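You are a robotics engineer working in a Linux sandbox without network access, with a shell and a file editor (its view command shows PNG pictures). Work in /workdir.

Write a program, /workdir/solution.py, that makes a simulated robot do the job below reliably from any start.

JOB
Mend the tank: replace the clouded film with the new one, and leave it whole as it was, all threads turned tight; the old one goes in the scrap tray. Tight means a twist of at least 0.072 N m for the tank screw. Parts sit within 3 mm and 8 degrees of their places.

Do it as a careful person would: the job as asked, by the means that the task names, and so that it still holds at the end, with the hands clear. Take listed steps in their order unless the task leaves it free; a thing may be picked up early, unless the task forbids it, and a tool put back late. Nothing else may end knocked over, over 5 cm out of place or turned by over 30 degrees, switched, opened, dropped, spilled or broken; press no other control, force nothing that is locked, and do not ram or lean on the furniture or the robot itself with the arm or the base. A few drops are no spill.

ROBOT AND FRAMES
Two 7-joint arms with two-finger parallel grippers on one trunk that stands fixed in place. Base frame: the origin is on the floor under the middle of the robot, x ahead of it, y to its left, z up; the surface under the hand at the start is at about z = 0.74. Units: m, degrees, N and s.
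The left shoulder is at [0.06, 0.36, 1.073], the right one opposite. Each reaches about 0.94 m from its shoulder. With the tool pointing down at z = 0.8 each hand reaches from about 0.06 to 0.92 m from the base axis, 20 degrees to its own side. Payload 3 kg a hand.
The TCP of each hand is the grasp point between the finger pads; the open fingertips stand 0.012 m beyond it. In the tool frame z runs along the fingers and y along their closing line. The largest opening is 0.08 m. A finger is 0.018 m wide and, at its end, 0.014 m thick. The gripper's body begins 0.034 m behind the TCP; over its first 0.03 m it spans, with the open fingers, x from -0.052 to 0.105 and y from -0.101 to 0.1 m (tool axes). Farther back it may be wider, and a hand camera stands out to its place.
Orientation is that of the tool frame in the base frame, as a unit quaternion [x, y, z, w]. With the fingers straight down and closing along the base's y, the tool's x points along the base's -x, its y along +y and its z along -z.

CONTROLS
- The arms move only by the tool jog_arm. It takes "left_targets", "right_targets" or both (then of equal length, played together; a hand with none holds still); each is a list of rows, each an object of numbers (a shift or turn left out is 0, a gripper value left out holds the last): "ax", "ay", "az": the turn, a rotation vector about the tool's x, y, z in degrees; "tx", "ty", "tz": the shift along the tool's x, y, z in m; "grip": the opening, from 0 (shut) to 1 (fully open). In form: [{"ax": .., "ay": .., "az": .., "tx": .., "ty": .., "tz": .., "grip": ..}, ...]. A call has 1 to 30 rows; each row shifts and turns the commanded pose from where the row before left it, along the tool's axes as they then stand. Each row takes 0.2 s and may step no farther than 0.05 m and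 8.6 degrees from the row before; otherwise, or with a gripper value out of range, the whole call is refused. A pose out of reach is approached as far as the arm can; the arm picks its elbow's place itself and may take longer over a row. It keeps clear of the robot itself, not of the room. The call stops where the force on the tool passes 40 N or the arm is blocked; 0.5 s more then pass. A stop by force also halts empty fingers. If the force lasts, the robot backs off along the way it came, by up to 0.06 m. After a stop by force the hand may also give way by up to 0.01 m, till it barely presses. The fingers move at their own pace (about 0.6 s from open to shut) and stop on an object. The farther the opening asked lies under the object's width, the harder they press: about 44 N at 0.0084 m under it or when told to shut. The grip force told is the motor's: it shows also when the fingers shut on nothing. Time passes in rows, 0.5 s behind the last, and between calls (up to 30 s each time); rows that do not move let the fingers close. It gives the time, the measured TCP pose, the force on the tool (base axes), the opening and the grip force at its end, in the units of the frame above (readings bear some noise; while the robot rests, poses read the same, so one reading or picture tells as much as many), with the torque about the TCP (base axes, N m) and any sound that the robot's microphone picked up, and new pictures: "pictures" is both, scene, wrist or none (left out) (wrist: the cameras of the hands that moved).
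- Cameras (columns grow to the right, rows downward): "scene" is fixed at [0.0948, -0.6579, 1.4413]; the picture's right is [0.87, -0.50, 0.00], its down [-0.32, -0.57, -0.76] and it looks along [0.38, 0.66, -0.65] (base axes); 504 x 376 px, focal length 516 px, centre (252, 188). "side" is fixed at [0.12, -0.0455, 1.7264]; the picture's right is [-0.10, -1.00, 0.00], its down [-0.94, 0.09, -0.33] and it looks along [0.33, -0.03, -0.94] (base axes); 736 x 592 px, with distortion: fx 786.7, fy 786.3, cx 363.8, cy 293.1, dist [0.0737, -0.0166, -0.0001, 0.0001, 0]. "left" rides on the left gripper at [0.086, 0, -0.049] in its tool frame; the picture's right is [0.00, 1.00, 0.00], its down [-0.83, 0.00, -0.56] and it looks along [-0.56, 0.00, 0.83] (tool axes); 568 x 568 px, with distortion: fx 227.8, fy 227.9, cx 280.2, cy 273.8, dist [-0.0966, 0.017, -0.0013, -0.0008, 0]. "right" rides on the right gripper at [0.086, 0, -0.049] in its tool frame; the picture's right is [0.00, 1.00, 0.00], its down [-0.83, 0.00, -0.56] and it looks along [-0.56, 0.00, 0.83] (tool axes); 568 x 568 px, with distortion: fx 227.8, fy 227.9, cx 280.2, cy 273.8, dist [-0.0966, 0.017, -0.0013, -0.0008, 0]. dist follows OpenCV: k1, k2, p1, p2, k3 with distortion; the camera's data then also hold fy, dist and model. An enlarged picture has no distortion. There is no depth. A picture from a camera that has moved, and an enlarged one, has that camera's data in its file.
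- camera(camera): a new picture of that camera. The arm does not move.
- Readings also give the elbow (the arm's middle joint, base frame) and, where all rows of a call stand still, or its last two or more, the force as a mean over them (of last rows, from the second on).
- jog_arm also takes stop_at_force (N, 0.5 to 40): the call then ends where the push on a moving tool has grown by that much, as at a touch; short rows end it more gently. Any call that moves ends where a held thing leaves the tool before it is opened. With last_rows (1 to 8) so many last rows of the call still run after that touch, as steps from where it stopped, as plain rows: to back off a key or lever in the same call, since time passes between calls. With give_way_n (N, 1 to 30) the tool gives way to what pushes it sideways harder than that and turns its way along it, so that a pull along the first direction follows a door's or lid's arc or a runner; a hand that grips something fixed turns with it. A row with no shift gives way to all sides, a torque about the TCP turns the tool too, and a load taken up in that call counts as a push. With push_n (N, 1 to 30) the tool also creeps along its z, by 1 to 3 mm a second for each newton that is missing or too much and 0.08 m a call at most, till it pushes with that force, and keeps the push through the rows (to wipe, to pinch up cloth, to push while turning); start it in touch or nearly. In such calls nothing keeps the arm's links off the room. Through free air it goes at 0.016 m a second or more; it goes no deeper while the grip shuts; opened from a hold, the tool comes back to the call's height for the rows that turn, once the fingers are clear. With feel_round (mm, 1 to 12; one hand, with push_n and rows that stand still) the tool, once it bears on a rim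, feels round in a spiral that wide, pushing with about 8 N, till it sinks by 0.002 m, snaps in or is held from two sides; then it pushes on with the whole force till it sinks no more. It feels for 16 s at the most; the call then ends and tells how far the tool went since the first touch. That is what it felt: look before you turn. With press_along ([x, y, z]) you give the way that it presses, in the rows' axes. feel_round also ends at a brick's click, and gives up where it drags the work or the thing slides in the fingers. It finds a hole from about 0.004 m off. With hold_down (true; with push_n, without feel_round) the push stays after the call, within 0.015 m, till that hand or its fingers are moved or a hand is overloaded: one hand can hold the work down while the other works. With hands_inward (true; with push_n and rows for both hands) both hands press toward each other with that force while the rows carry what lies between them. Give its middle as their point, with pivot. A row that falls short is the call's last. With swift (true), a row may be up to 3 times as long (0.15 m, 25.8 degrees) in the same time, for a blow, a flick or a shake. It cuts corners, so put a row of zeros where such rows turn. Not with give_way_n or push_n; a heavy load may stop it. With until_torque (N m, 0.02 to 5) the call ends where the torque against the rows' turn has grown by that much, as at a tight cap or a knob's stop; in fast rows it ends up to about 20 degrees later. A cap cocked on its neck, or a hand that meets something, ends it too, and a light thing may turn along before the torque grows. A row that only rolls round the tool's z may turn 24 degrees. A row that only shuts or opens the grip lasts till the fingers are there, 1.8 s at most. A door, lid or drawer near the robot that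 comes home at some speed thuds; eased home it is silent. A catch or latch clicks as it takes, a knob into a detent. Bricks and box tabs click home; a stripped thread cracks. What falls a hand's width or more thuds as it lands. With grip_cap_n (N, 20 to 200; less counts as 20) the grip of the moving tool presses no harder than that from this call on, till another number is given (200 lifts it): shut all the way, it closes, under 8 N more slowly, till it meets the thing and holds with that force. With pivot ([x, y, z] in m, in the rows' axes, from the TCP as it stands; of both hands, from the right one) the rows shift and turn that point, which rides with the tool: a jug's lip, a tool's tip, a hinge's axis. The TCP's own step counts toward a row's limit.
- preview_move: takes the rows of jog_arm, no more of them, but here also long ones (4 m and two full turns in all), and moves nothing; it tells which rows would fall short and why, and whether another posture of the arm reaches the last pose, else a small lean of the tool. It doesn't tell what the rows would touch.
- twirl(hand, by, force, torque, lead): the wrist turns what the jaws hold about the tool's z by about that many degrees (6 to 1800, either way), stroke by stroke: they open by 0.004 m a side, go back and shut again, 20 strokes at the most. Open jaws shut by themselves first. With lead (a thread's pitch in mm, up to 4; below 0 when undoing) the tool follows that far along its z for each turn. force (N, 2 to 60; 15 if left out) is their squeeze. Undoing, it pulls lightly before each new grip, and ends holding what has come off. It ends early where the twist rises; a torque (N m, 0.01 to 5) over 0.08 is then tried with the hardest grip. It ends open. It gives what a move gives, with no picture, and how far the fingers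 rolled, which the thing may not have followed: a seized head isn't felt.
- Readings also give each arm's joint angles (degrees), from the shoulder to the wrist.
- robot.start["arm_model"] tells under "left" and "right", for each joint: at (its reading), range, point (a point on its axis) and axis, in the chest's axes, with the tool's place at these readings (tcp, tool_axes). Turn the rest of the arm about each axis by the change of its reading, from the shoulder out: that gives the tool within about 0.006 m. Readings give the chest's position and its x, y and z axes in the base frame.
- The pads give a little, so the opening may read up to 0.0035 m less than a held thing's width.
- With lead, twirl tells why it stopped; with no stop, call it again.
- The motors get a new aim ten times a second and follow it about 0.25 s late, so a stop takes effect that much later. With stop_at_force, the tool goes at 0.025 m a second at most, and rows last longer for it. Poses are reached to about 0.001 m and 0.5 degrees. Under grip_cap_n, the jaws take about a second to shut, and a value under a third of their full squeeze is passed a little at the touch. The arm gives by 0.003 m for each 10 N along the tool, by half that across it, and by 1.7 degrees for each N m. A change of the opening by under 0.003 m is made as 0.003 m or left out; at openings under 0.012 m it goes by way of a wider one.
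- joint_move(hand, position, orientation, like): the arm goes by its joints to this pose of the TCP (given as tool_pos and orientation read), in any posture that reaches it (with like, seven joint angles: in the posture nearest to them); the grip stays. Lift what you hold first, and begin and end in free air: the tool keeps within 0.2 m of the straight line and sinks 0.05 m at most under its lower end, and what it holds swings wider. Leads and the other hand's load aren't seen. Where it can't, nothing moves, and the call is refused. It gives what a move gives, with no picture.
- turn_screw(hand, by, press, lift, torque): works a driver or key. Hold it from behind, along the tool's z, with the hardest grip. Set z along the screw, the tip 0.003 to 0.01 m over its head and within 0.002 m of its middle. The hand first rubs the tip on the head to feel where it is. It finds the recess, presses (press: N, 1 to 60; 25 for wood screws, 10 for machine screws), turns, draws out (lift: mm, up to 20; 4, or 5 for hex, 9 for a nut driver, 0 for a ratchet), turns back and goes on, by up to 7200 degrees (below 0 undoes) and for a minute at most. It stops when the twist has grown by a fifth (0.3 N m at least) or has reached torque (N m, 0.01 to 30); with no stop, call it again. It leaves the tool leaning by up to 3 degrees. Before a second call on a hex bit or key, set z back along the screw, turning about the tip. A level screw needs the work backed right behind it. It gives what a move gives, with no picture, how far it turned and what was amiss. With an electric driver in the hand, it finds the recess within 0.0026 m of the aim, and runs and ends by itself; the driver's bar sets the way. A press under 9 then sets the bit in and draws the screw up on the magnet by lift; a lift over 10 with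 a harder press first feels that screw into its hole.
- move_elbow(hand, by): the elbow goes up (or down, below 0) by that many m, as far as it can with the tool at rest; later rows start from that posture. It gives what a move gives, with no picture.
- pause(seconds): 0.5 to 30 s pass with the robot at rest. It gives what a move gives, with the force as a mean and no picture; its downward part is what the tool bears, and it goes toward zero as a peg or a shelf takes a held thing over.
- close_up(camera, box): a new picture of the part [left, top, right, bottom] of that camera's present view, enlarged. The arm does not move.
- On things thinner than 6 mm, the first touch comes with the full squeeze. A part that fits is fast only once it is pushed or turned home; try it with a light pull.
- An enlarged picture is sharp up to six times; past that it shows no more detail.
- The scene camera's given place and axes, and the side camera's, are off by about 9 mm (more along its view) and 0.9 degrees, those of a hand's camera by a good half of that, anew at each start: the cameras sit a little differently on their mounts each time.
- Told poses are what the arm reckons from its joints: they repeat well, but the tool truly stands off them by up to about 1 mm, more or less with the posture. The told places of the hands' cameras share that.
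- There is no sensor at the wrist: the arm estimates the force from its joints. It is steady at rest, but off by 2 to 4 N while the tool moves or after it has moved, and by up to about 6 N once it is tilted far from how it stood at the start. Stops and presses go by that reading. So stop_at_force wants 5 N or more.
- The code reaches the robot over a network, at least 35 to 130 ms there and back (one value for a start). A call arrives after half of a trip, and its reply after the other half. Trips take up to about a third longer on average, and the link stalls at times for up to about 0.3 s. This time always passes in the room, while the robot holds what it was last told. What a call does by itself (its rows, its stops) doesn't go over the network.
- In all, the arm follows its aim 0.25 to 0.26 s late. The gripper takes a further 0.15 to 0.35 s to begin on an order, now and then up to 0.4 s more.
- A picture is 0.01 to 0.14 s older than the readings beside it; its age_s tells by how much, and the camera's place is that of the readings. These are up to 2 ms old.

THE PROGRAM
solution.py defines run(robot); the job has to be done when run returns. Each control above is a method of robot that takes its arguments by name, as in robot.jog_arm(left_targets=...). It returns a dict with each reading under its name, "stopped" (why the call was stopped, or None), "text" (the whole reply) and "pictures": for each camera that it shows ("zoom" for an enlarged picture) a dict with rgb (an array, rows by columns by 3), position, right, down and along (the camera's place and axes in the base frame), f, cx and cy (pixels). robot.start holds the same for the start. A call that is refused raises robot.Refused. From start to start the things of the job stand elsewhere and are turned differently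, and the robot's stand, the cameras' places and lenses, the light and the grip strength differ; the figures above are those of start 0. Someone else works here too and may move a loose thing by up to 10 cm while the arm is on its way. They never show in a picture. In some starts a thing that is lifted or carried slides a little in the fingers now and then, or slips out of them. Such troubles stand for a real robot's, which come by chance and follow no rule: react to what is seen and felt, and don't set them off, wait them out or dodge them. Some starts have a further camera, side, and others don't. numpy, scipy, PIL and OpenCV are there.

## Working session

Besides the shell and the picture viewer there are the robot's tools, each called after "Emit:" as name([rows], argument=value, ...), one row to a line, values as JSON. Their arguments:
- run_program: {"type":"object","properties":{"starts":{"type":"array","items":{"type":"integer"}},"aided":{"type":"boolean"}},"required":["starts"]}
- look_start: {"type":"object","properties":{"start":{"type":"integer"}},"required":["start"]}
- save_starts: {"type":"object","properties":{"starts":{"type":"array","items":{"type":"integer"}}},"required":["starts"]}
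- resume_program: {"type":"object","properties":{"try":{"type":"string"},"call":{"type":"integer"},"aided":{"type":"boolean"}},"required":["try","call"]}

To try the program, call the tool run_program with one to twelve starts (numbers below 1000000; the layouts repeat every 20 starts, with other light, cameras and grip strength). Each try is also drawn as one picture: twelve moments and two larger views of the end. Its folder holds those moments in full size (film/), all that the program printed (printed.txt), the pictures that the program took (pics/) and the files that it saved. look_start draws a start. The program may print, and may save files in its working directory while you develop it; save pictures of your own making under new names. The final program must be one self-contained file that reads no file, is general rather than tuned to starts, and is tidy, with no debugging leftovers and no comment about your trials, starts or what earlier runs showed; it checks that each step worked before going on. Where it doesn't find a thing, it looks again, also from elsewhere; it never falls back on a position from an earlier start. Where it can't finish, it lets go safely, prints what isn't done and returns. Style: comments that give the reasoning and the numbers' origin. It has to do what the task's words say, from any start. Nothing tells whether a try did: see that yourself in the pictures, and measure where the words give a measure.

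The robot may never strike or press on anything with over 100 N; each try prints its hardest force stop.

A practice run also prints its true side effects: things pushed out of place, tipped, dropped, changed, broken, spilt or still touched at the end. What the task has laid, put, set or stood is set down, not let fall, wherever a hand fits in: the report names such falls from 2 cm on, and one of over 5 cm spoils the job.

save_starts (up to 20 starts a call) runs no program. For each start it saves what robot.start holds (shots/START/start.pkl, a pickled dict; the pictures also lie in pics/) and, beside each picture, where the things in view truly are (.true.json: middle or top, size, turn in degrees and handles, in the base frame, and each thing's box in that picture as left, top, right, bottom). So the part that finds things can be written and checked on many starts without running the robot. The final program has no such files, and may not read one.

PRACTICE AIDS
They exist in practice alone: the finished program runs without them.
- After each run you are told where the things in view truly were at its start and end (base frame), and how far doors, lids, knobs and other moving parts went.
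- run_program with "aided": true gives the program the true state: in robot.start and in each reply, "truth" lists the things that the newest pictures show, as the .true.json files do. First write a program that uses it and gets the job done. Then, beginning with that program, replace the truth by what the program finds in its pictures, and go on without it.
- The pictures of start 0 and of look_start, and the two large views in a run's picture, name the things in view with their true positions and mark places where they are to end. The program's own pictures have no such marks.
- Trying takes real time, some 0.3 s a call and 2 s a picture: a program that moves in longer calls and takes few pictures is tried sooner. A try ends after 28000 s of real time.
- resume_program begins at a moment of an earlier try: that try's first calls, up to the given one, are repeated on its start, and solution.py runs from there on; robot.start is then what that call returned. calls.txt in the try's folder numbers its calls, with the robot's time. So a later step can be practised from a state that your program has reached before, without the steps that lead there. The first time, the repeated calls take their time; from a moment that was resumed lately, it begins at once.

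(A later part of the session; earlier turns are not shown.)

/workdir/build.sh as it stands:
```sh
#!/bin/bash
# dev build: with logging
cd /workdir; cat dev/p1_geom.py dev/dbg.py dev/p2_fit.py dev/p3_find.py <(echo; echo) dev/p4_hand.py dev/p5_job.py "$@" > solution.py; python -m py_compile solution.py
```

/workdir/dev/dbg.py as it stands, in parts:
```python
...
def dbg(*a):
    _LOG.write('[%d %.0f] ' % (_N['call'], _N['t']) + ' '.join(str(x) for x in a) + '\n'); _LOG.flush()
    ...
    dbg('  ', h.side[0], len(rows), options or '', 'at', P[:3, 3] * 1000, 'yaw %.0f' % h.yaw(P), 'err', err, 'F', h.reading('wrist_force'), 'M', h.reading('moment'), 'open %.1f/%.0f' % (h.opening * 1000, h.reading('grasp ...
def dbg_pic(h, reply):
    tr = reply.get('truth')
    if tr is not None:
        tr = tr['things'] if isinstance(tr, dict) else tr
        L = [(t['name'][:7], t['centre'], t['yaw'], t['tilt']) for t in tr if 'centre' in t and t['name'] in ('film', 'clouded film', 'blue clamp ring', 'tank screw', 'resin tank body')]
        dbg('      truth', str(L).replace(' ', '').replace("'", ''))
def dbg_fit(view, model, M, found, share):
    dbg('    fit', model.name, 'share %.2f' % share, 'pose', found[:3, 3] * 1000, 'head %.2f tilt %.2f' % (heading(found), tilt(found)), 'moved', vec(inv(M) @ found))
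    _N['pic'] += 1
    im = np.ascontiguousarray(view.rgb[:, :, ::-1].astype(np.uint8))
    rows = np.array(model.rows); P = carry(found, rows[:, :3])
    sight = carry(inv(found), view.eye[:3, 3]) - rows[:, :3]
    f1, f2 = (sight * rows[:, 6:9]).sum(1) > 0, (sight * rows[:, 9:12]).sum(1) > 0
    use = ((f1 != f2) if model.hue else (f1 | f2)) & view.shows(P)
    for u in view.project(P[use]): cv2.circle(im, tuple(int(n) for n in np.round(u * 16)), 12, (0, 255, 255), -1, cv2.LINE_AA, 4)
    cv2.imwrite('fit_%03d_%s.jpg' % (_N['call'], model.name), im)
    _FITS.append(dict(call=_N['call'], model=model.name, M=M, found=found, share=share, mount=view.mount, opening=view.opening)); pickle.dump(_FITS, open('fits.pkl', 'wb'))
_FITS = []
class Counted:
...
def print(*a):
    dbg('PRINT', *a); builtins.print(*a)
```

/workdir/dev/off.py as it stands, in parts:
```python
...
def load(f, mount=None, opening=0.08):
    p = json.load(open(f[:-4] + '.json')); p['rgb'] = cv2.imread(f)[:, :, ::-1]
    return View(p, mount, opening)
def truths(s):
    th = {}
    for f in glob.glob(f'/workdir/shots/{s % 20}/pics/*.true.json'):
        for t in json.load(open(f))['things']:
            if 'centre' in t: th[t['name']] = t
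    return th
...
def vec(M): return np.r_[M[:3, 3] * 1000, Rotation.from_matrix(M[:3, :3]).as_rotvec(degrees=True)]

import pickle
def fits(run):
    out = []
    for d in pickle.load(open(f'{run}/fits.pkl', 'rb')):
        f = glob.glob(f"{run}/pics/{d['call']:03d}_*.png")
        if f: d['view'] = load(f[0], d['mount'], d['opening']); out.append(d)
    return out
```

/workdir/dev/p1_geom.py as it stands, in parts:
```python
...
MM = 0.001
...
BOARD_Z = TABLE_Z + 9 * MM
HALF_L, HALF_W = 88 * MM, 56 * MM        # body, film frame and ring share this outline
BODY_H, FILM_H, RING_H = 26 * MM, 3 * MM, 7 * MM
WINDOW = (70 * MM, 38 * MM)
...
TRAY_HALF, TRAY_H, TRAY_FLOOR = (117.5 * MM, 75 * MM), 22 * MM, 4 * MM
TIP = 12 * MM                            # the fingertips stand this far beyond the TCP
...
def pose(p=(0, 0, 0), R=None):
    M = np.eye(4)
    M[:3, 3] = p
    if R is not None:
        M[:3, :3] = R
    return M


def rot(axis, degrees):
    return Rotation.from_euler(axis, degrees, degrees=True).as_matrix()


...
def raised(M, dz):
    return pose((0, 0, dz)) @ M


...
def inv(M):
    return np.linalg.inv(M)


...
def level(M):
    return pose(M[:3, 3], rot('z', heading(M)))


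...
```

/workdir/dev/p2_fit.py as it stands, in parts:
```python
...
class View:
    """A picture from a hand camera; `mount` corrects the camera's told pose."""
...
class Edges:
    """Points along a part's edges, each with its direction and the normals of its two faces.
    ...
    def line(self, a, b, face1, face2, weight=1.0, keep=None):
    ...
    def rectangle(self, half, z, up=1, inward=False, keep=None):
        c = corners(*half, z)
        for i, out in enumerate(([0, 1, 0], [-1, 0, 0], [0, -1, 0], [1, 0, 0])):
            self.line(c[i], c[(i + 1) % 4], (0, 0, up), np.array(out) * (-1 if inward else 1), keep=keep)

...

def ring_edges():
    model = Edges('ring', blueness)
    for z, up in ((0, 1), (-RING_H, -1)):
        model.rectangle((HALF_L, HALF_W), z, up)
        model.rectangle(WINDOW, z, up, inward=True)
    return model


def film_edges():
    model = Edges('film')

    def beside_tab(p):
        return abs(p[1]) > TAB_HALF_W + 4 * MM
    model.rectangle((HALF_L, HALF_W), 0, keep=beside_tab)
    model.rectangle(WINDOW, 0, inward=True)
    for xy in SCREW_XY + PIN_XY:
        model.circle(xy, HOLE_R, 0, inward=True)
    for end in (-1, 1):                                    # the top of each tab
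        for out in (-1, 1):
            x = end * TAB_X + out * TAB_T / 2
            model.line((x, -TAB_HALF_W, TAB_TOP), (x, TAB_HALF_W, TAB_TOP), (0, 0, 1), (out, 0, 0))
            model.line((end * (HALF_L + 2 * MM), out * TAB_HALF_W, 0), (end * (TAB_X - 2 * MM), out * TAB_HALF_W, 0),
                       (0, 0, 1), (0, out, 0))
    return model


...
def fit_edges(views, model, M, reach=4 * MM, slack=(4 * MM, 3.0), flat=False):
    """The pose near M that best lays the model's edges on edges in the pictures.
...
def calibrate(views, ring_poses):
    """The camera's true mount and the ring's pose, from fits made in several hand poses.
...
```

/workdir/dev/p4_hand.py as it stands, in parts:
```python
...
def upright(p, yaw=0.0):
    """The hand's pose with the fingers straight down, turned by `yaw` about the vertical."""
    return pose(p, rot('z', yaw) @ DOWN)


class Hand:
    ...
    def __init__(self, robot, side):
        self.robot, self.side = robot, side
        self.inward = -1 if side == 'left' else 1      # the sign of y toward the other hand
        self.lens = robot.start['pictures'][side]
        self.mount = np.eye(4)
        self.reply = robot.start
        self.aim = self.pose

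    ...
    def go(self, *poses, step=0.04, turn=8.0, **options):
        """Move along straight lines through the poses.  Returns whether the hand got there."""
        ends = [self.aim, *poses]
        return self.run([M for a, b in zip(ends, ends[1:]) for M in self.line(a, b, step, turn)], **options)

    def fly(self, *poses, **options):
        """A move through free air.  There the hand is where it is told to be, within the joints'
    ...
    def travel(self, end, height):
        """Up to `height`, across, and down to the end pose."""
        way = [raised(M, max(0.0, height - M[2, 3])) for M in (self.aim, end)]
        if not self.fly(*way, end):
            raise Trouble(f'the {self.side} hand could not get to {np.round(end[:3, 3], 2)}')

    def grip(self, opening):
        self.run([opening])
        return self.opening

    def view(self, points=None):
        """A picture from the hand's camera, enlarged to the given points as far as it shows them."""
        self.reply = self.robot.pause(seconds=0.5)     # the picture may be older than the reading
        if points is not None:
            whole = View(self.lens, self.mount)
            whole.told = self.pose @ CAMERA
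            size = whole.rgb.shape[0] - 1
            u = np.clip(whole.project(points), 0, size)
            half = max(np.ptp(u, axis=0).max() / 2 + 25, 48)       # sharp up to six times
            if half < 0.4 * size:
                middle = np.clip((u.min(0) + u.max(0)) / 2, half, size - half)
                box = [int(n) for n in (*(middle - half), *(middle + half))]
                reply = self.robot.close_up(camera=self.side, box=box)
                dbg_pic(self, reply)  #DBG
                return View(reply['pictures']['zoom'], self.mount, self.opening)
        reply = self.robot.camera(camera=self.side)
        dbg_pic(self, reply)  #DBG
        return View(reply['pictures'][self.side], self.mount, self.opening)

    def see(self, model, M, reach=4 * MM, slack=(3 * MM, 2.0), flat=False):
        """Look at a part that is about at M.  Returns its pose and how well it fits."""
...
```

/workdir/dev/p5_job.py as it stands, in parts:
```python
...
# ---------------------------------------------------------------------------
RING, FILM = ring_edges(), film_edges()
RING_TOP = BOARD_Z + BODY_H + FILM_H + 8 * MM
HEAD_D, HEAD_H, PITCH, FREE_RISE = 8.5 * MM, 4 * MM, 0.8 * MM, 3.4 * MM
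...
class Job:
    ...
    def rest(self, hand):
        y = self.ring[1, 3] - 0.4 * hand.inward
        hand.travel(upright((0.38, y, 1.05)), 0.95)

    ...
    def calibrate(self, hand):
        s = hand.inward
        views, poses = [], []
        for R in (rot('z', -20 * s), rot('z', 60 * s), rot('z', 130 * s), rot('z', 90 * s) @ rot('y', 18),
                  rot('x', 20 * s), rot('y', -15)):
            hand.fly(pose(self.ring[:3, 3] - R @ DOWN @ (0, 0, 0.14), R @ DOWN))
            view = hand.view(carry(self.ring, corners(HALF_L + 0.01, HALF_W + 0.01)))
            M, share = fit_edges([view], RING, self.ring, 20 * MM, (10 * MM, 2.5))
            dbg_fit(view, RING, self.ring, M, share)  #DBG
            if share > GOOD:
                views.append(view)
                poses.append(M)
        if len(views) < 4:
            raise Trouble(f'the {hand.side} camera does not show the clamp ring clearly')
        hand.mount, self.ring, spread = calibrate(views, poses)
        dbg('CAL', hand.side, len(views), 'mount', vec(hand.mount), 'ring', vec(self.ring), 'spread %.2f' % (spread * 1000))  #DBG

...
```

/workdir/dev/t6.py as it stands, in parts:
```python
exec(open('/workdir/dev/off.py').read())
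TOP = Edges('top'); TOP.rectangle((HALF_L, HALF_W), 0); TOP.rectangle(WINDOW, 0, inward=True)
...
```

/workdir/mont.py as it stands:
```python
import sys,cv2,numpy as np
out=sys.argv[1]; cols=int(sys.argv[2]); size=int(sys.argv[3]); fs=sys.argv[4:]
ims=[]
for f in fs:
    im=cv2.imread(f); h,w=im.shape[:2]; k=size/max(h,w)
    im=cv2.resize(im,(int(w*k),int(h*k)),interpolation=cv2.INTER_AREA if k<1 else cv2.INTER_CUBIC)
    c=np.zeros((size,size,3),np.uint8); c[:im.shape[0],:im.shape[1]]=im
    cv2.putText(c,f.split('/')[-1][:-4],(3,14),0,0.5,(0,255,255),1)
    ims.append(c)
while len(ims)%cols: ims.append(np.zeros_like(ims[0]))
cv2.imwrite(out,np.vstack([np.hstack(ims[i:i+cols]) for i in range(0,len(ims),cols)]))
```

```bash
cd /workdir; python - <<'E'
s=open('dev/off.py').read()
s=s[:s.index("def fits(run)")]+'''def pics(run): return [f for f in sorted(glob.glob(f'{run}/pics/*.png'), key=lambda f: int(os.path.basename(f).split('_')[0])) if not os.path.basename(f).startswith('000')]
def fits(run):
    out = []; P = pics(run)
    for k, d in enumerate(pickle.load(open(f'{run}/fits.pkl', 'rb'))):
        d['file'] = P[d.get('index', k + 1)]
        d['view'] = load(d['file'], d['mount'], d['opening']); out.append(d)
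    return out
'''
open('dev/off.py','w').write(s)
s=open('dev/dbg.py').read()
s=s.replace("def dbg_pic(h, reply):\n","def dbg_pic(h, reply):\n    _N['pic'] += 1\n").replace("    _N['pic'] += 1\n    im =","    im =").replace("_FITS.append(dict(call","_FITS.append(dict(index=_N['pic'] - 1, call")
open('dev/dbg.py','w').write(s)
E
python dev/t6.py
```

```text
0 46 0.92 [530.93 -75.34 786.  ] [ 0.41  0.62 -0.08 -0.14  0.11 -0.15]
0 66 1.00 [530.17 -76.42 786.  ] [-0.14  0.52  0.01 -0.11  0.02 -0.05]
0 86 0.92 [531.16 -76.43 786.  ] [-0.2   0.26  0.13 -0.3   0.06  0.04]
0 106 0.92 [530.81 -75.38 786.  ] [-0.47  0.46 -0.17 -0.37 -0.06  0.15]
0 126 0.91 [530.98 -75.65 786.  ] [-0.54 -0.17  0.15 -0.31  0.19 -0.13]
9 46 0.95 [629.89 123.78 786.  ] [ 0.27  0.45 -0.32 -0.15  0.06 -0.12]
9 66 0.99 [630.45 123.37 786.  ] [-0.24  0.55 -0.24 -0.1  -0.12  0.03]
9 86 0.89 [630.52 122.96 786.  ] [ 0.1   0.47  0.07 -0.47  0.02  0.15]
9 106 0.97 [630.3  123.41 786.  ] [-0.73  0.45 -0.29 -0.24 -0.2   0.19]
9 126 0.94 [630.08 123.   786.  ] [-0.41 -0.   -0.5  -0.27  0.14 -0.19]
4 47 0.96 [579.51 -25.47 786.  ] [ 0.49  0.68  0.72 -0.14  0.08 -0.13]
4 67 0.99 [578.23 -25.57 786.  ] [ 0.1   0.11  0.8  -0.16 -0.   -0.05]
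4 87 0.99 [578.52 -24.89 786.  ] [-0.07  0.24  1.03 -0.18  0.04  0.05]
4 107 0.97 [578.71 -23.86 786.  ] [-0.81  0.57  0.7  -0.38 -0.12  0.3 ]
4 127 0.93 [578.28 -24.1  786.  ] [-0.24  0.01  0.73 -0.33  0.19 -0.25]
7 45 0.95 [529.12 124.12 786.  ] [ 0.52  0.6  -0.67  0.   -0.13 -0.13]
7 65 1.00 [530.23 124.21 786.  ] [ 0.52  0.8  -0.31  0.24 -0.28  0.12]
7 85 0.91 [529.47 124.07 786.  ] [ 0.03  0.54 -0.54  0.13 -0.22  0.19]
7 105 0.94 [530.57 122.47 786.  ] [ 0.14  0.85 -0.66 -0.32 -0.59  0.16]
7 125 0.92 [529.49 121.64 786.  ] [ 0.28  0.54 -1.04 -0.25 -0.03 -0.25]
```

View /workdir/v/a.png

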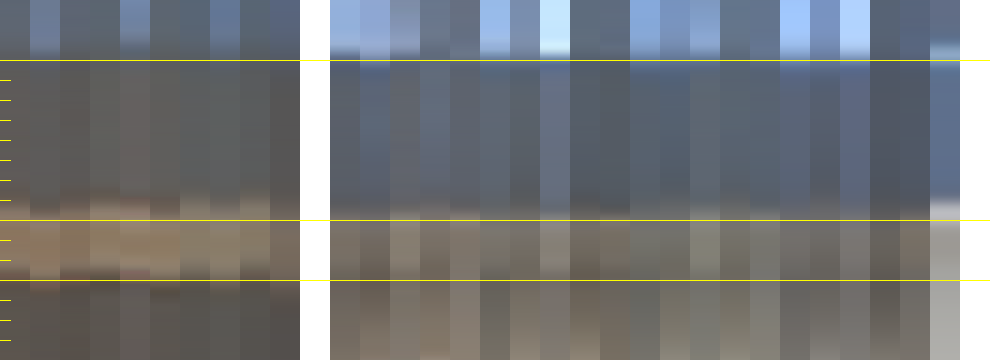

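```bash
cd /workdir; cat > dev/t7.py <<'E'
exec(open('/workdir/dev/off.py').read())
def model(kind, b=0.0):
    m = Edges('top'); m.rectangle((HALF_L - b, HALF_W - b), 0); m.rectangle((WINDOW[0] + b, WINDOW[1] + b), 0, inward=True)
    if kind > 0: m.rectangle((HALF_L, HALF_W), -7.6 * MM, -1); m.rectangle(WINDOW, -7.7 * MM, -1, inward=True)
    return m
for name, m in (('top', model(0)), ('top bevel', model(0, 0.15 * MM)), ('both', model(1))):
    print(name); allv = []
    for s in (0, 9, 4, 7):
        D = fits(f'runs/011_start{s}'); T = pose(np.array(truths(s)['blue clamp ring']['centre']) + [0, 0, 0.004], rot('z', 90))
        for h, ds in (('r', D[:6]), ('l', D[6:12])):
            F = [fit_edges([d['view']], m, d['found'], 2.5 * MM, (2 * MM, 1)) for d in ds]
            mount, ring, sp = calibrate([d['view'] for d in ds], [f[0] for f in F])
            print(' ', s, h, np.array([f[1] for f in F]), 'mount', vec(mount), 'ring', vec(inv(T) @ ring), '%.2f' % (sp * 1000))
        for d in D[12:]:
            v = d['view']; v.mount = mount; M0 = level(d['found']); M0[2, 3] = 0.786
            M, q = fit_edges([v], m, M0, 3 * MM, (2 * MM, 1)); allv.append(vec(inv(M0) @ M)[2:5])
    allv = np.array(allv); print('  close z,rx,ry mean', allv.mean(0), 'sd', allv.std(0))
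E
python dev/t7.py
```

```text
top
  0 r [0.89 0.88 0.94 0.85 0.87 0.75] mount [-3.1  -4.31  4.44 -0.13 -0.37  0.12] ring [-0.74 -0.67  0.19  0.1   0.03 -0.11] 0.16
  0 l [0.82 0.98 0.99 0.96 0.92 0.73] mount [  0.13  -5.42 -10.95  -0.49  -0.36   0.23] ring [-0.37 -0.19 -0.64  0.08 -0.02 -0.34] 0.16
  9 r [0.97 0.82 0.94 0.94 0.84 0.72] mount [-2.07  1.48 -4.31 -0.6   0.18 -0.09] ring [-0.51 -1.2   1.03  0.02  0.08 -0.07] 0.20
  9 l [0.92 0.98 0.98 0.98 0.97 0.85] mount [-0.39  1.55 -4.26 -0.25 -0.38  0.43] ring [-0.87  0.36 -1.   -0.08 -0.09 -0.54] 0.22
  4 r [0.89 0.9  0.91 0.96 0.83 0.77] mount [-4.72  0.82 -3.26 -0.34  0.27  0.3 ] ring [-0.42  1.69  1.49 -0.01  0.04 -0.23] 0.15
  4 l [0.89 0.99 1.   0.99 0.98 0.89] mount [-1.44  0.96 -5.   -0.11  0.33  0.52] ring [-0.06  0.83 -0.1  -0.03 -0.08 -0.2 ] 0.20
  7 r [0.98 0.84 0.96 0.97 0.83 0.9 ] mount [ 2.87  1.53 10.1  -0.47  0.4   0.56] ring [-0.51  1.27  0.72 -0.09 -0.1   0.27] 0.14
  7 l [0.84 0.95 0.99 0.97 0.97 0.88] mount [-2.07  5.56  8.08 -0.19 -0.6   0.45] ring [ 0.41  1.09 -1.19 -0.01 -0.17 -0.61] 0.19
  close z,rx,ry mean [-0.36 -0.19 -0.08] sd [0.44 0.14 0.14]
top bevel
  0 r [0.92 0.94 0.9  0.92 0.94 0.81] mount [-3.18 -4.59  4.22 -0.26 -0.3  -0.02] ring [-0.7  -0.62  0.82  0.08  0.05  0.05] 0.17
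  0 l [0.92 0.94 0.99 0.97 0.95 0.81] mount [ -0.3   -5.93 -11.07  -0.65  -0.24   0.1 ] ring [-0.39 -0.15 -0.15  0.08 -0.03 -0.15] 0.21
  9 r [0.96 0.81 0.94 0.92 0.85 0.73] mount [-1.33  0.58 -4.14 -0.8  -0.05  0.11] ring [-0.58 -1.14  1.06 -0.07  0.05 -0.34] 0.22
  9 l [0.94 0.99 1.   0.99 0.94 0.87] mount [-0.57  0.93 -4.34 -0.43 -0.33  0.37] ring [-0.88  0.38 -0.61 -0.1  -0.13 -0.45] 0.24
  4 r [0.92 0.9  0.94 0.95 0.84 0.86] mount [-5.11  0.58 -3.16 -0.39  0.38  0.26] ring [-0.48  1.74  1.71  0.02  0.   -0.15] 0.19
  4 l [0.88 0.99 0.99 0.96 0.98 0.89] mount [-1.64  0.42 -4.98 -0.26  0.38  0.47] ring [-0.06  0.87  0.14 -0.01 -0.1  -0.12] 0.23
  7 r [0.94 0.85 0.92 0.96 0.83 0.92] mount [ 3.11  1.13 10.05 -0.6   0.33  0.65] ring [-0.47  1.35  1.09 -0.12 -0.06  0.14] 0.18
  7 l [0.89 0.9  1.   0.96 0.89 0.88] mount [-2.3   5.13  7.84 -0.35 -0.53  0.35] ring [ 0.41  1.15 -0.65 -0.02 -0.18 -0.47] 0.17
  close z,rx,ry mean [-0.04 -0.08 -0.02] sd [0.39 0.11 0.15]
both
  0 r [0.85 0.95 0.9  0.77 0.86 0.81] mount [-2.5  -4.61  3.74 -0.29 -0.53  0.33] ring [-0.65 -0.5   1.13  0.02  0.03 -0.36] 0.30
  0 l [0.85 0.97 0.98 0.85 0.93 0.8 ] mount [ -0.24  -5.67 -11.36  -0.59  -0.27   0.09] ring [-0.3  -0.07 -0.13 -0.02  0.16 -0.19] 0.23
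  9 r [0.87 0.85 0.96 0.79 0.87 0.75] mount [-1.41  1.16 -4.39 -0.67 -0.03  0.14] ring [-0.5  -1.18  1.14 -0.09  0.08 -0.37] 0.24
  9 l [0.95 0.97 0.97 0.87 0.97 0.9 ] mount [-0.13  1.57 -4.45 -0.28 -0.47  0.49] ring [-0.81  0.4  -0.59 -0.12 -0.03 -0.62] 0.26
  4 r [0.93 0.92 0.91 0.85 0.83 0.88] mount [-4.45  0.77 -3.44 -0.37  0.2   0.39] ring [-0.39  1.74  1.82 -0.07  0.01 -0.32] 0.17
  4 l [0.89 0.98 0.98 0.82 0.97 0.92] mount [-1.43  1.04 -5.33 -0.14  0.3   0.54] ring [-0.03  0.93  0.48 -0.04 -0.01 -0.23] 0.26
  7 r [0.84 0.87 0.85 0.84 0.79 0.91] mount [ 3.07  1.72  9.71 -0.49  0.36  0.59] ring [-0.47  1.32  1.36 -0.19 -0.11  0.24] 0.20
  7 l [0.75 0.9  0.94 0.81 0.85 0.86] mount [-1.54  5.9   7.92 -0.12 -0.8   0.7 ] ring [ 0.47  1.07 -0.81 -0.04 -0.2  -0.9 ] 0.19
  close z,rx,ry mean [-0.04 -0.16 -0.07] sd [0.56 0.13 0.14]
```

```bash
cd /workdir; python - <<'E'
s=open('dev/p1_geom.py').read()
s=s.replace("26 * MM, 3 * MM, 7 * MM","26 * MM, 3 * MM, 8 * MM")
open('dev/p1_geom.py','w').write(s)
s=open('dev/p2_fit.py').read()
a=s.index("def ring_edges"); b=s.index("def film_edges")
s=s[:a]+'''def ring_outline():
    """The blue ring against its background: safe from far off, but a millimetre rough."""
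    model = Edges('ring', blueness)
    for z, up in ((0, 1), (1 * MM - RING_H, -1)):          # the shaded foot of its sides shows no blue
        model.rectangle((HALF_L, HALF_W), z, up)
        model.rectangle(WINDOW, z, up, inward=True)
    return model


def ring_edges():
    model = Edges('ring')
    bevel = 0.15 * MM
    model.rectangle((HALF_L - bevel, HALF_W - bevel), 0)
    model.rectangle(np.add(WINDOW, bevel), 0, inward=True)
    return model


def tray_outline():
    model = Edges('tray', redness)

    def straight(p):
        return (np.abs(p[:2]) < np.subtract(TRAY_HALF, 15 * MM)).any()
    for z, up in ((0, 1), (-TRAY_H, -1)):
        model.rectangle(TRAY_HALF, z, up, keep=straight)
    return model


'''+s[b:]
open('dev/p2_fit.py','w').write(s)
s=open('dev/p5_job.py').read()
s=s.replace("RING, FILM = ring_edges(), film_edges()","RING_OUTLINE, RING, FILM, TRAY = ring_outline(), ring_edges(), film_edges(), tray_outline()").replace("FILM_H + 8 * MM","FILM_H + RING_H")
s=s.replace("""            M, share = fit_edges([view], RING, self.ring, 20 * MM, (10 * MM, 2.5))
""","""            M, _ = fit_edges([view], RING_OUTLINE, self.ring, 20 * MM, (10 * MM, 2.5))
            M, share = fit_edges([view], RING, M, 2.5 * MM, (2 * MM, 1.0))
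""")
open('dev/p5_job.py','w').write(s)
E
cat > dev/mkstate.py <<'E'
# states of earlier tries, as literals, keyed by the left hand's told position at that call
exec(open('/workdir/dev/off.py').read())
out = []
for run in sys.argv[1:]:
    st = pickle.load(open(run + '/state.pkl', 'rb'))
    if run.startswith('runs/011'):
        D = fits(run); ms = []
        for ds in (D[6:12], D[:6]):
            F = [fit_edges([d['view']], ring_edges(), d['found'], 2.5 * MM, (2 * MM, 1))[0] for d in ds]
            ms.append(calibrate([d['view'] for d in ds], F)[0])
        st['mounts'] = tuple(ms); st['ring'] = level(st['ring']); st['ring'][2, 3] = 0.786
    out.append(st); print('#', run, 'call', st['call'])
print('from numpy import array, float64')
np.set_printoptions(precision=7)
print('STATES =', repr(out).replace('np.float64', 'float64'))
print('''
def resumed(robot):
    robot = Counted(robot); job = Job(robot)
    st = min(STATES, key=lambda s: np.linalg.norm(s['aims'][0][:3, 3] - robot.start['left_tool_pos']) + np.linalg.norm(s['aims'][1][:3, 3] - robot.start['right_tool_pos']))
    for k, v in st.items():
        if k not in ('mounts', 'aims', 'call', 'lens'): setattr(job, k, v)
    job.left.mount, job.right.mount = st['mounts']; job.left.aim, job.right.aim = st['aims']; _N['call'] = st['call']
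    return job
def save(job):
    d = {k: v for k, v in vars(job).items() if k not in ('left', 'right', 'robot')}
    pickle.dump(dict(d, mounts=(job.left.mount, job.right.mount), aims=(job.left.aim, job.right.aim), call=_N['call']), open('state.pkl', 'wb'))
''')
E
python dev/mkstate.py runs/011_start{0,9,4,7} > dev/state.py; grep '^#' dev/state.py
python - <<'E'
s=open('/workdir/dev/p4_hand.py').read()
s=s.replace("self.lens = robot.start['pictures'][side]","self.lens = None").replace("""        if points is not None:
            whole""","""        if points is not None and self.lens:
            whole""").replace("""        dbg_pic(self, reply)  #DBG
        return View(reply['pictures'][self.side], self.mount, self.opening)""","""        dbg_pic(self, reply)  #DBG
        self.lens = reply['pictures'][self.side]
        return View(self.lens, self.mount, self.opening)""")
open('/workdir/dev/p4_hand.py','w').write(s)
s=open('/workdir/dev/p5_job.py').read()
s=s.replace("        s = hand.inward\n","        s = hand.inward\n        hand.view()\n")
open('/workdir/dev/p5_job.py','w').write(s)
E
cat > dev/x1.py <<'E'
RIM_GRIP = upright((0, 47 * MM, TIP - 5.5 * MM), 180)
def spy(robot, cam, box=None):
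    r = robot.close_up(camera=cam, box=box) if box else robot.camera(camera=cam); dbg_pic(None, r)
def run(robot):
    job = resumed(robot); L, R = job.left, job.right; robot = L.robot
    try:
        L.view(); R.view()
        L.grip(30 * MM)
        L.travel(raised(job.ring @ RIM_GRIP, 25 * MM), 0.82)
        job.ring, q = L.see(RING, job.ring)
        G = level(job.ring) @ RIM_GRIP
        L.fly(raised(G, 10 * MM)); L.go(G, step=3 * MM, stop_at_force=8); L.grip(0)
        M, q = L.see(RING, job.ring); held = inv(L.pose) @ M; dbg('HELD', vec(inv(RIM_GRIP @ held)))
        for dz in (5, 12, 26):
            L.go(raised(G, dz * MM), step=3 * MM)
            M, q = L.see(RING, L.pose @ held); held = inv(L.pose) @ M; dbg('HELD', vec(inv(RIM_GRIP @ held)))
        P = level(job.ring) @ pose((-0.02, 0.145, 0)); P[2, 3] = BOARD_Z + RING_H
        L.fly(raised(P, 0.055) @ inv(held), step=0.02)
        L.fly(raised(P, 0.014) @ inv(held), step=0.02)
        M, q = L.see(RING, L.pose @ held); held = inv(L.pose) @ M; dbg('HELD', vec(inv(RIM_GRIP @ held)))
        L.go(raised(P, -0.001) @ inv(held), step=2 * MM)
        L.grip(30 * MM); L.fly(raised(L.aim, 0.03))
        job.parked, q = L.see(RING, P)
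        job.rest(L)
        # old film
        T = raised(level(job.ring), -RING_H)
        WG = upright((-100 * MM, 0, TIP + 2 * MM), 180)
        R.grip(0.04)
        R.travel(upright(T[:3, 3] + (0, -0.05, 0.15), -40), 0.95)
        F, q = R.see(FILM, T)
        rows, _ = R.rows(R.line(R.aim, F @ WG)); dbg(robot.preview_move(right_targets=rows)['text'][:400])
        R.travel(raised(level(F) @ WG, 25 * MM), 0.8)
        F, q = R.see(FILM, F)
        G = level(F) @ WG
        R.fly(raised(G, 12 * MM)); R.go(G, step=3 * MM, stop_at_force=8); R.grip(0)
        M, q = R.see(FILM, F); held = inv(R.pose) @ M; dbg('HELD', vec(inv(WG @ held)))
        for dz in (5, 12, 26):
            R.go(raised(G, dz * MM), step=3 * MM)
            M, q = R.see(FILM, R.pose @ held); held = inv(R.pose) @ M; dbg('HELD', vec(inv(WG @ held)))
        job.held = held
    except Trouble as t:
        print('Not done:', t)
    save(job)
E
./build.sh dev/state.py dev/x1.py
```

```text
# runs/011_start0 call 126
# runs/011_start9 call 126
# runs/011_start4 call 127
# runs/011_start7 call 125
```

Emit:
resume_program(try="runs/011_start0", call=126, aided=true)

```text
start 0: the program ran to its end; ended at 448 s after 54 calls; force stops 0; side effects: revat worn is still touched; picture: runs/012_start0/film.png
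truly, at the start (base frame, m): film middle [0.438, 0.14, 0.765], turned 82.0 degrees; blue clamp ring middle [0.53, -0.075, 0.782], turned -90.0 degrees; tank screw middle [0.483, -0.025, 0.78], turned -90.0 degrees; tank screw middle [0.483, -0.125, 0.78], turned -90.0 degrees; tank screw middle [0.577, -0.025, 0.78], turned -90.0 degrees; tank screw middle [0.577, -0.125, 0.78], turned -90.0 degrees; clouded film middle [0.53, -0.075, 0.783], turned -90.0 degrees; scrap tray top [0.5, -0.305, 0.753], turned 90.0 degrees; scrap tray middle [0.5, -0.305, 0.76], turned -90.0 degrees; stubby screwdriver middle [0.335, -0.242, 0.797], turned 95.0 degrees; teal work t-shirt middle [0.799, 0.315, 0.781], its own corners (two of the hem, then the upper outer ends) [[0.843, 0.451, 0.742], [0.817, 0.315, 0.741], [0.722, 0.401, 0.743], [0.878, 0.385, 0.741]], the middle of its top edge [0.79, 0.176, 0.749], 13% lying open; resin tank body middle [0.53, -0.075, 0.769], turned -90.0 degrees; resin tank leaflet middle [0.747, -0.097, 0.873], turned -92.0 degrees; resin tank parts board middle [0.46, -0.075, 0.759], turned -90.0 degrees; folded teal t-shirt middle [0.477, 0.441, 0.769], turned -89.0 degrees; folded teal t-shirt middle [0.494, 0.446, 0.749], turned -91.0 degrees
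truly, at the end (base frame, m): film middle [0.439, 0.139, 0.765], turned 82.0 degrees; blue clamp ring middle [0.386, -0.096, 0.753], turned -90.0 degrees; tank screw middle [0.339, -0.047, 0.758], turned 118.0 degrees; tank screw middle [0.339, -0.147, 0.758], turned 113.0 degrees; tank screw middle [0.433, -0.046, 0.758], turned 111.0 degrees; tank screw middle [0.433, -0.146, 0.758], turned 109.0 degrees; clouded film middle [0.531, -0.076, 0.808], turned -90.0 degrees; scrap tray top [0.5, -0.305, 0.753], turned 90.0 degrees; resin tank body middle [0.531, -0.076, 0.769], turned -90.0 degrees; scrap tray middle [0.5, -0.305, 0.76], turned -90.0 degrees; resin tank parts board middle [0.46, -0.076, 0.759], turned -90.0 degrees; stubby screwdriver middle [0.335, -0.242, 0.797], turned 95.0 degrees; resin tank leaflet middle [0.747, -0.097, 0.873], turned -92.0 degrees; folded teal t-shirt middle [0.477, 0.441, 0.769], turned -89.0 degrees; folded teal t-shirt middle [0.494, 0.446, 0.749], turned -91.0 degrees
```

```bash
cd /workdir; cut -c1-330 runs/012_start0/log.txt; python mont.py v/a.png 4 480 runs/012_start0/fit_*.jpg
```

```text
[128 388]       truth [(film,[0.439,0.139,0.765],82.0,7),(bluecl,[0.531,-0.076,0.782],-90.0,0),(tanksc,[0.484,-0.026,0.784],118.0,0),(tanksc,[0.484,-0.126,0.784],113.0,0),(tanksc,[0.578,-0.026,0.784],111.0,0),(tanksc,[0.578,-0.126,0.784],109.0,0),(clouded,[0.531,-0.076,0.783],-90.0,0),(resint,[0.531,-0.076,0.769],-90.0,0)]
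[130 389]       truth [(film,[0.439,0.139,0.765],82.0,7),(bluecl,[0.531,-0.076,0.782],-90.0,0),(tanksc,[0.484,-0.026,0.784],118.0,0),(tanksc,[0.484,-0.126,0.784],113.0,0),(tanksc,[0.578,-0.026,0.784],111.0,0),(tanksc,[0.578,-0.126,0.784],109.0,0),(clouded,[0.531,-0.076,0.783],-90.0,0),(resint,[0.531,-0.076,0.769],-90.0,0)]
[131 390]    l 1  at [483.2 -26.1 820.5] yaw -80 err [-0.37 -0.48 -0.01  0.11  0.01  0.18] F [ 1.7 -1.6 -0.7] M [ 0.27  0.29 -0.08] open 30.0/0 J7 -26.7 
[132 392]    l 4  at [484.  -76.7 817.5] yaw -89 err [ 0.01 -0.47  0.    0.08  0.08  0.44] F [-0.7 -0.4  1.4] M [ 0.04  0.15 -0.05] open 30.0/0 J7 -31.4 
[134 393]       truth [(film,[0.439,0.139,0.765],82.0,7),(bluecl,[0.531,-0.076,0.782],-90.0,0),(tanksc,[0.484,-0.026,0.784],118.0,0),(tanksc,[0.484,-0.126,0.784],113.0,0),(tanksc,[0.578,-0.026,0.784],111.0,0),(tanksc,[0.578,-0.126,0.784],109.0,0),(clouded,[0.531,-0.076,0.783],-90.0,0),(resint,[0.531,-0.076,0.769],-90.0,0)]
[134 393]     fit ring share 0.97 pose [530.94 -76.54 785.98] head 90.04 tilt 0.09 moved [-0.89  0.06 -0.02 -0.07  0.05 -0.66]
[135 395]    l 1  at [483.8 -76.7 802.7] yaw -90 err [-0.14 -0.13  0.22 -0.    0.16  0.13] F [-1.8 -1.   2. ] M [ 0.16 -0.09 -0.04] open 30.0/0 J7 -31.7 
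[136 396]    l 4 {'stop_at_force': 8} at [483.8 -76.3 792.5] yaw -90 err [-0.14  0.27  0.02  0.08  0.08  0.13] F [-2.8 -1.8  1.6] M [ 0.27 -0.17  0.04] open 30.0/0 J7 -31.3 
[137 397]    l 1  at [483.8 -76.3 792.7] yaw -90 err [-0.14  0.27  0.22  0.08  0.08  0.13] F [-3.4 -1.5  1.5] M [ 0.08 -0.27 -0.01] open 17.3/43 J7 -31.3 
[139 398]       truth [(film,[0.439,0.139,0.765],82.0,7),(bluecl,[0.531,-0.076,0.782],-90.0,0),(tanksc,[0.484,-0.026,0.784],118.0,0),(tanksc,[0.484,-0.126,0.784],113.0,0),(tanksc,[0.578,-0.026,0.784],111.0,0),(tanksc,[0.578,-0.126,0.784],109.0,0),(clouded,[0.531,-0.076,0.783],-90.0,0),(resint,[0.531,-0.076,0.769],-90.0,0)]
[139 398]     fit ring share 0.96 pose [530.79 -76.42 786.25] head 90.06 tilt 0.13 moved [0.13 0.15 0.27 0.12 0.07 0.03]
[139 398] HELD [ 0.25  0.11 -0.28  0.12 -0.12  0.1 ]
[140 400]    l 2  at [483.5 -76.5 796.5] yaw -90 err [-0.44  0.07 -0.98 -0.    0.32  0.05] F [-1.5 -2.1 -1.6] M [ 0.33  0.05 -0.06] open 17.3/45 J7 -31.6 
[142 401]       truth [(film,[0.439,0.139,0.765],82.0,7),(bluecl,[0.53,-0.076,0.786],-90.0,0),(tanksc,[0.484,-0.026,0.785],118.0,0),(tanksc,[0.484,-0.126,0.785],113.0,0),(tanksc,[0.578,-0.026,0.785],111.0,0),(tanksc,[0.578,-0.126,0.785],109.0,0),(clouded,[0.531,-0.076,0.783],-90.0,0),(resint,[0.531,-0.076,0.769],-90.0,0)]
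[142 401]     fit ring share 0.94 pose [530.3  -76.41 790.78] head 90.00 tilt 0.33 moved [0.27 0.27 0.76 0.09 0.01 0.02]
[142 401] HELD [-0.04 -0.28 -0.88 -0.05 -0.22  0.16]
[143 403]    l 3  at [483.9 -76.6 803.5] yaw -90 err [-0.04 -0.03 -0.98  0.08  0.24  0.13] F [-1.5 -0.6 -1.5] M [ 0.   -0.07 -0.15] open 17.3/44 J7 -31.8 
[145 404]       truth [(film,[0.439,0.139,0.765],82.0,7),(bluecl,[0.531,-0.076,0.793],-90.0,0),(tanksc,[0.484,-0.026,0.792],118.0,0),(tanksc,[0.484,-0.126,0.792],113.0,0),(tanksc,[0.578,-0.026,0.792],111.0,0),(tanksc,[0.578,-0.126,0.791],109.0,0),(clouded,[0.531,-0.076,0.783],-90.0,0),(resint,[0.531,-0.076,0.769],-90.0,0)]
[145 404]     fit ring share 0.95 pose [530.75 -76.86 797.78] head 89.97 tilt 0.60 moved [-0.45 -0.15  0.09  0.29 -0.01 -0.03]
[145 404] HELD [ 0.41 -0.03 -0.67 -0.34 -0.2   0.19]
[146 407]    l 5  at [483.9 -76.2 818.3] yaw -90 err [-0.04  0.37 -0.18 -0.16 -0.    0.05] F [-2.  -1.2 -1.9] M [ 0.14 -0.05 -0.17] open 17.3/44 J7 -32.2 
[148 408]       truth [(film,[0.439,0.139,0.765],82.0,7),(bluecl,[0.531,-0.076,0.808],-90.0,0),(tanksc,[0.484,-0.026,0.806],118.0,0),(tanksc,[0.484,-0.126,0.807],113.0,0),(tanksc,[0.578,-0.026,0.807],111.0,0),(tanksc,[0.578,-0.126,0.807],109.0,0),(clouded,[0.531,-0.076,0.783],-90.0,0),(resint,[0.531,-0.076,0.769],-90.0,0)]
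[148 408]     fit ring share 0.97 pose [530.74 -76.18 812.34] head 89.99 tilt 0.12 moved [ 0.38  0.13 -0.13 -0.38 -0.26  0.11]
[148 408] HELD [ 0.03 -0.16 -0.34  0.04  0.05  0.09]
[149 411]    l 8  at [339.1 -96.6 818.9] yaw -90 err [-0.01  0.1   0.71 -0.11 -0.04  0.04] F [ 0.2 -2.8 -0.2] M [ 0.29  0.1  -0.07] open 17.3/44 J7 -17.9 
[150 412]    l 3  at [339.5 -96.9 776.8] yaw -90 err [ 0.39 -0.2  -0.39 -0.11 -0.04  0.04] F [-0.1 -1.4 -0.7] M [0.1  0.15 0.03] open 17.3/43 J7 -15.2 
[152 413]       truth [(film,[0.439,0.139,0.765],82.0,7),(bluecl,[0.386,-0.097,0.767],-90.0,0),(tanksc,[0.339,-0.046,0.765],118.0,0),(tanksc,[0.339,-0.146,0.765],112.0,0),(tanksc,[0.433,-0.046,0.765],111.0,0),(tanksc,[0.433,-0.146,0.765],109.0,0),(clouded,[0.531,-0.076,0.783],-90.0,0),(resint,[0.531,-0.076,0.769],-90.0,0)]
[152 413]     fit ring share 0.94 pose [385.77 -97.04 771.07] head 89.98 tilt 0.33 moved [-0.23  0.57  0.43  0.06  0.21 -0.09]
[152 413] HELD [ 0.26 -0.43 -0.47 -0.02 -0.16  0.18]
[153 416]    l 8  at [339.1 -96.6 763.4] yaw -90 err [-0.28 -0.03  1.39 -0.24 -0.06 -0.05] F [ 0.1 -0.8  3.8] M [-0.12 -0.02  0.01] open 17.3/43 J7 -14.2 
[154 417]    l 1  at [338.9 -96.7 762.4] yaw -90 err [-0.48 -0.13  0.39 -0.24 -0.06 -0.05] F [ 1.7 -1.7  1.7] M [ 0.11  0.15 -0.02] open 30.3/0 J7 -14.1 
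[155 418]    l 1  at [338.8 -96.9 791.9] yaw -90 err [-0.58 -0.33 -0.11 -0.24 -0.06 -0.05] F [-0.6 -2.3 -0.6] M [ 0.4   0.01 -0.06] open 30.3/0 J7 -15.8 
[157 419]       truth [(film,[0.439,0.139,0.765],82.0,7),(bluecl,[0.386,-0.096,0.753],-90.0,0),(tanksc,[0.339,-0.047,0.758],118.0,0),(tanksc,[0.339,-0.147,0.758],113.0,0),(tanksc,[0.433,-0.046,0.758],111.0,0),(tanksc,[0.433,-0.146,0.758],109.0,0),(clouded,[0.531,-0.076,0.783],-90.0,0),(resint,[0.531,-0.076,0.769],-90.0,0)]
[157 419]     fit ring share 0.97 pose [386.1  -96.83 757.03] head 90.01 tilt 0.06 moved [-0.19 -0.15  0.03 -0.05 -0.04 -0.03]
[158 424]    l 17  at [ 378.7  323.7 1049.9] yaw 0 err [-1.3   0.24 -0.1  -0.11 -0.23  0.11] F [-0.1 -2.6  2.1] M [ 0.28 -0.06 -0.1 ] open 30.3/0 J7 2.3 
[159 425]    r 1  at [ 380.8 -475.8 1050.3] yaw 0 err [ 0.68 -0.2   0.33  0.05 -0.    0.24] F [0.2 0.3 0.2] M [-0.05 -0.09  0.08] open 40.0/0 J7 -11.7 
[160 428]    r 12  at [ 530.5 -126.2  927.7] yaw -40 err [-0.44  0.34 -0.28  0.01  0.36  0.27] F [0.3 1.  0.8] M [-0.23 -0.05  0.17] open 40.0/0 J7 68.5 
[162 429]       truth [(film,[0.439,0.139,0.765],82.0,7),(bluecl,[0.386,-0.096,0.753],-90.0,0),(tanksc,[0.339,-0.047,0.758],118.0,0),(tanksc,[0.339,-0.147,0.758],113.0,0),(tanksc,[0.433,-0.046,0.758],111.0,0),(tanksc,[0.433,-0.146,0.758],109.0,0),(clouded,[0.531,-0.076,0.783],-90.0,0),(resint,[0.531,-0.076,0.769],-90.0,0)]
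[162 429]     fit film share 0.82 pose [531.48 -77.24 779.15] head 90.30 tilt 0.16 moved [-0.7  -0.54  1.17 -0.16 -0.03  0.27]
[163 429] every row is in reach
[164 433]    r 9  at [ 532.7 -177.6  817.4] yaw -90 err [ 0.69 -0.36 -0.75 -0.32 -0.   -0.14] F [0.3 1.8 1.4] M [-0.24 -0.05  0.13] open 40.0/0 J7 114.9 
[166 434]       truth [(film,[0.439,0.139,0.765],82.0,7),(bluecl,[0.386,-0.096,0.753],-90.0,0),(tanksc,[0.339,-0.047,0.758],118.0,0),(tanksc,[0.339,-0.147,0.758],113.0,0),(tanksc,[0.433,-0.046,0.758],111.0,0),(tanksc,[0.433,-0.146,0.758],109.0,0),(clouded,[0.531,-0.076,0.783],-90.0,0),(resint,[0.531,-0.076,0.769],-90.0,0)]
[166 434]     fit film share 0.99 pose [531.57 -76.84 779.03] head 90.25 tilt 0.28 moved [ 0.4  -0.09 -0.12  0.41  0.15 -0.06]
[167 435]    r 1  at [ 531.6 -176.8  805.2] yaw -90 err [-0.4   0.04  0.17 -0.32 -0.   -0.08] F [ 0.   1.6 -0.5] M [-0.29  0.06  0.17] open 40.0/0 J7 112.4 
[168 437]    r 5 {'stop_at_force': 8} at [ 532.2 -176.9  793.3] yaw -90 err [ 0.2  -0.06  0.27 -0.24 -0.08 -0.08] F [-0.8  1.9  0.7] M [-0.21 -0.15  0.12] open 40.0/0 J7 108.2 
[169 438]    r 1  at [ 531.7 -176.9  793.3] yaw -90 err [-0.3  -0.06  0.27  0.16  0.16  0.08] F [0.5 1.3 0.2] M [-0.24 -0.05  0.03] open 25.4/44 J7 107.3 
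[171 439]       truth [(film,[0.439,0.139,0.765],82.0,7),(bluecl,[0.386,-0.096,0.753],-90.0,0),(tanksc,[0.339,-0.047,0.758],118.0,0),(tanksc,[0.339,-0.147,0.758],113.0,0),(tanksc,[0.433,-0.046,0.758],111.0,0),(tanksc,[0.433,-0.146,0.758],109.0,0),(clouded,[0.531,-0.076,0.783],-90.0,0),(resint,[0.531,-0.076,0.769],-90.0,0)]
[171 439]     fit film share 0.96 pose [531.88 -76.71 779.29] head 90.49 tilt 0.16 moved [ 0.12 -0.31  0.26 -0.1  -0.08  0.24]
[171 439] HELD [-0.26  0.48  0.15 -0.08 -0.12 -0.33]
[172 440]    r 2  at [ 531.5 -177.3  797.8] yaw -90 err [-0.5  -0.46 -0.23 -0.    0.16 -0.08] F [ 0.3  1.8 -0.8] M [-0.33 -0.06  0.01] open 25.4/44 J7 107.6 
[174 442]       truth [(film,[0.439,0.139,0.765],82.0,7),(bluecl,[0.386,-0.096,0.753],-90.0,0),(tanksc,[0.339,-0.047,0.758],118.0,0),(tanksc,[0.339,-0.147,0.758],113.0,0),(tanksc,[0.433,-0.046,0.758],111.0,0),(tanksc,[0.433,-0.146,0.758],109.0,0),(clouded,[0.531,-0.076,0.787],-90.0,0),(resint,[0.531,-0.076,0.769],-90.0,0)]
[174 442]     fit film share 0.98 pose [531.91 -76.79 783.48] head 90.45 tilt 0.25 moved [ 0.24 -0.25 -0.16 -0.02 -0.   -0.04]
[174 442] HELD [-0.41  0.64  0.22 -0.06 -0.12 -0.29]
[175 443]    r 3  at [ 531.6 -177.6  804.8] yaw -90 err [-0.4  -0.76 -0.23 -0.    0.16 -0.08] F [-0.1  1.8 -0.8] M [-0.33 -0.05  0.02] open 25.4/44 J7 107.7 
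[177 444]       truth [(film,[0.439,0.139,0.765],82.0,7),(bluecl,[0.386,-0.096,0.753],-90.0,0),(tanksc,[0.339,-0.047,0.758],118.0,0),(tanksc,[0.339,-0.147,0.758],113.0,0),(tanksc,[0.433,-0.046,0.758],111.0,0),(tanksc,[0.433,-0.146,0.758],109.0,0),(clouded,[0.531,-0.076,0.794],-90.0,0),(resint,[0.531,-0.076,0.769],-90.0,0)]
[177 444]     fit film share 0.94 pose [532.18 -77.04 790.  ] head 90.51 tilt 0.28 moved [ 0.15 -0.28 -0.58  0.01  0.05  0.06]
[177 444] HELD [-0.46  0.91  0.69 -0.07 -0.17 -0.35]
[178 446]    r 5  at [ 532.1 -177.4  818.8] yaw -90 err [ 0.1  -0.56 -0.23 -0.    0.16 -0.08] F [2.  1.7 0.4] M [-0.3  -0.02  0.03] open 25.4/44 J7 108.0 
[180 448]       truth [(film,[0.439,0.139,0.765],82.0,7),(bluecl,[0.386,-0.096,0.753],-90.0,0),(tanksc,[0.339,-0.047,0.758],118.0,0),(tanksc,[0.339,-0.147,0.758],113.0,0),(tanksc,[0.433,-0.046,0.758],111.0,0),(tanksc,[0.433,-0.146,0.758],109.0,0),(clouded,[0.531,-0.076,0.808],-90.0,0),(resint,[0.531,-0.076,0.769],-90.0,0)]
[180 448]     fit film share 0.94 pose [532.4  -77.04 804.09] head 90.53 tilt 0.28 moved [-0.1   0.28 -0.01 -0.12  0.09  0.01]
[180 448] HELD [-0.26  0.62  0.61  0.05 -0.26 -0.36]
```

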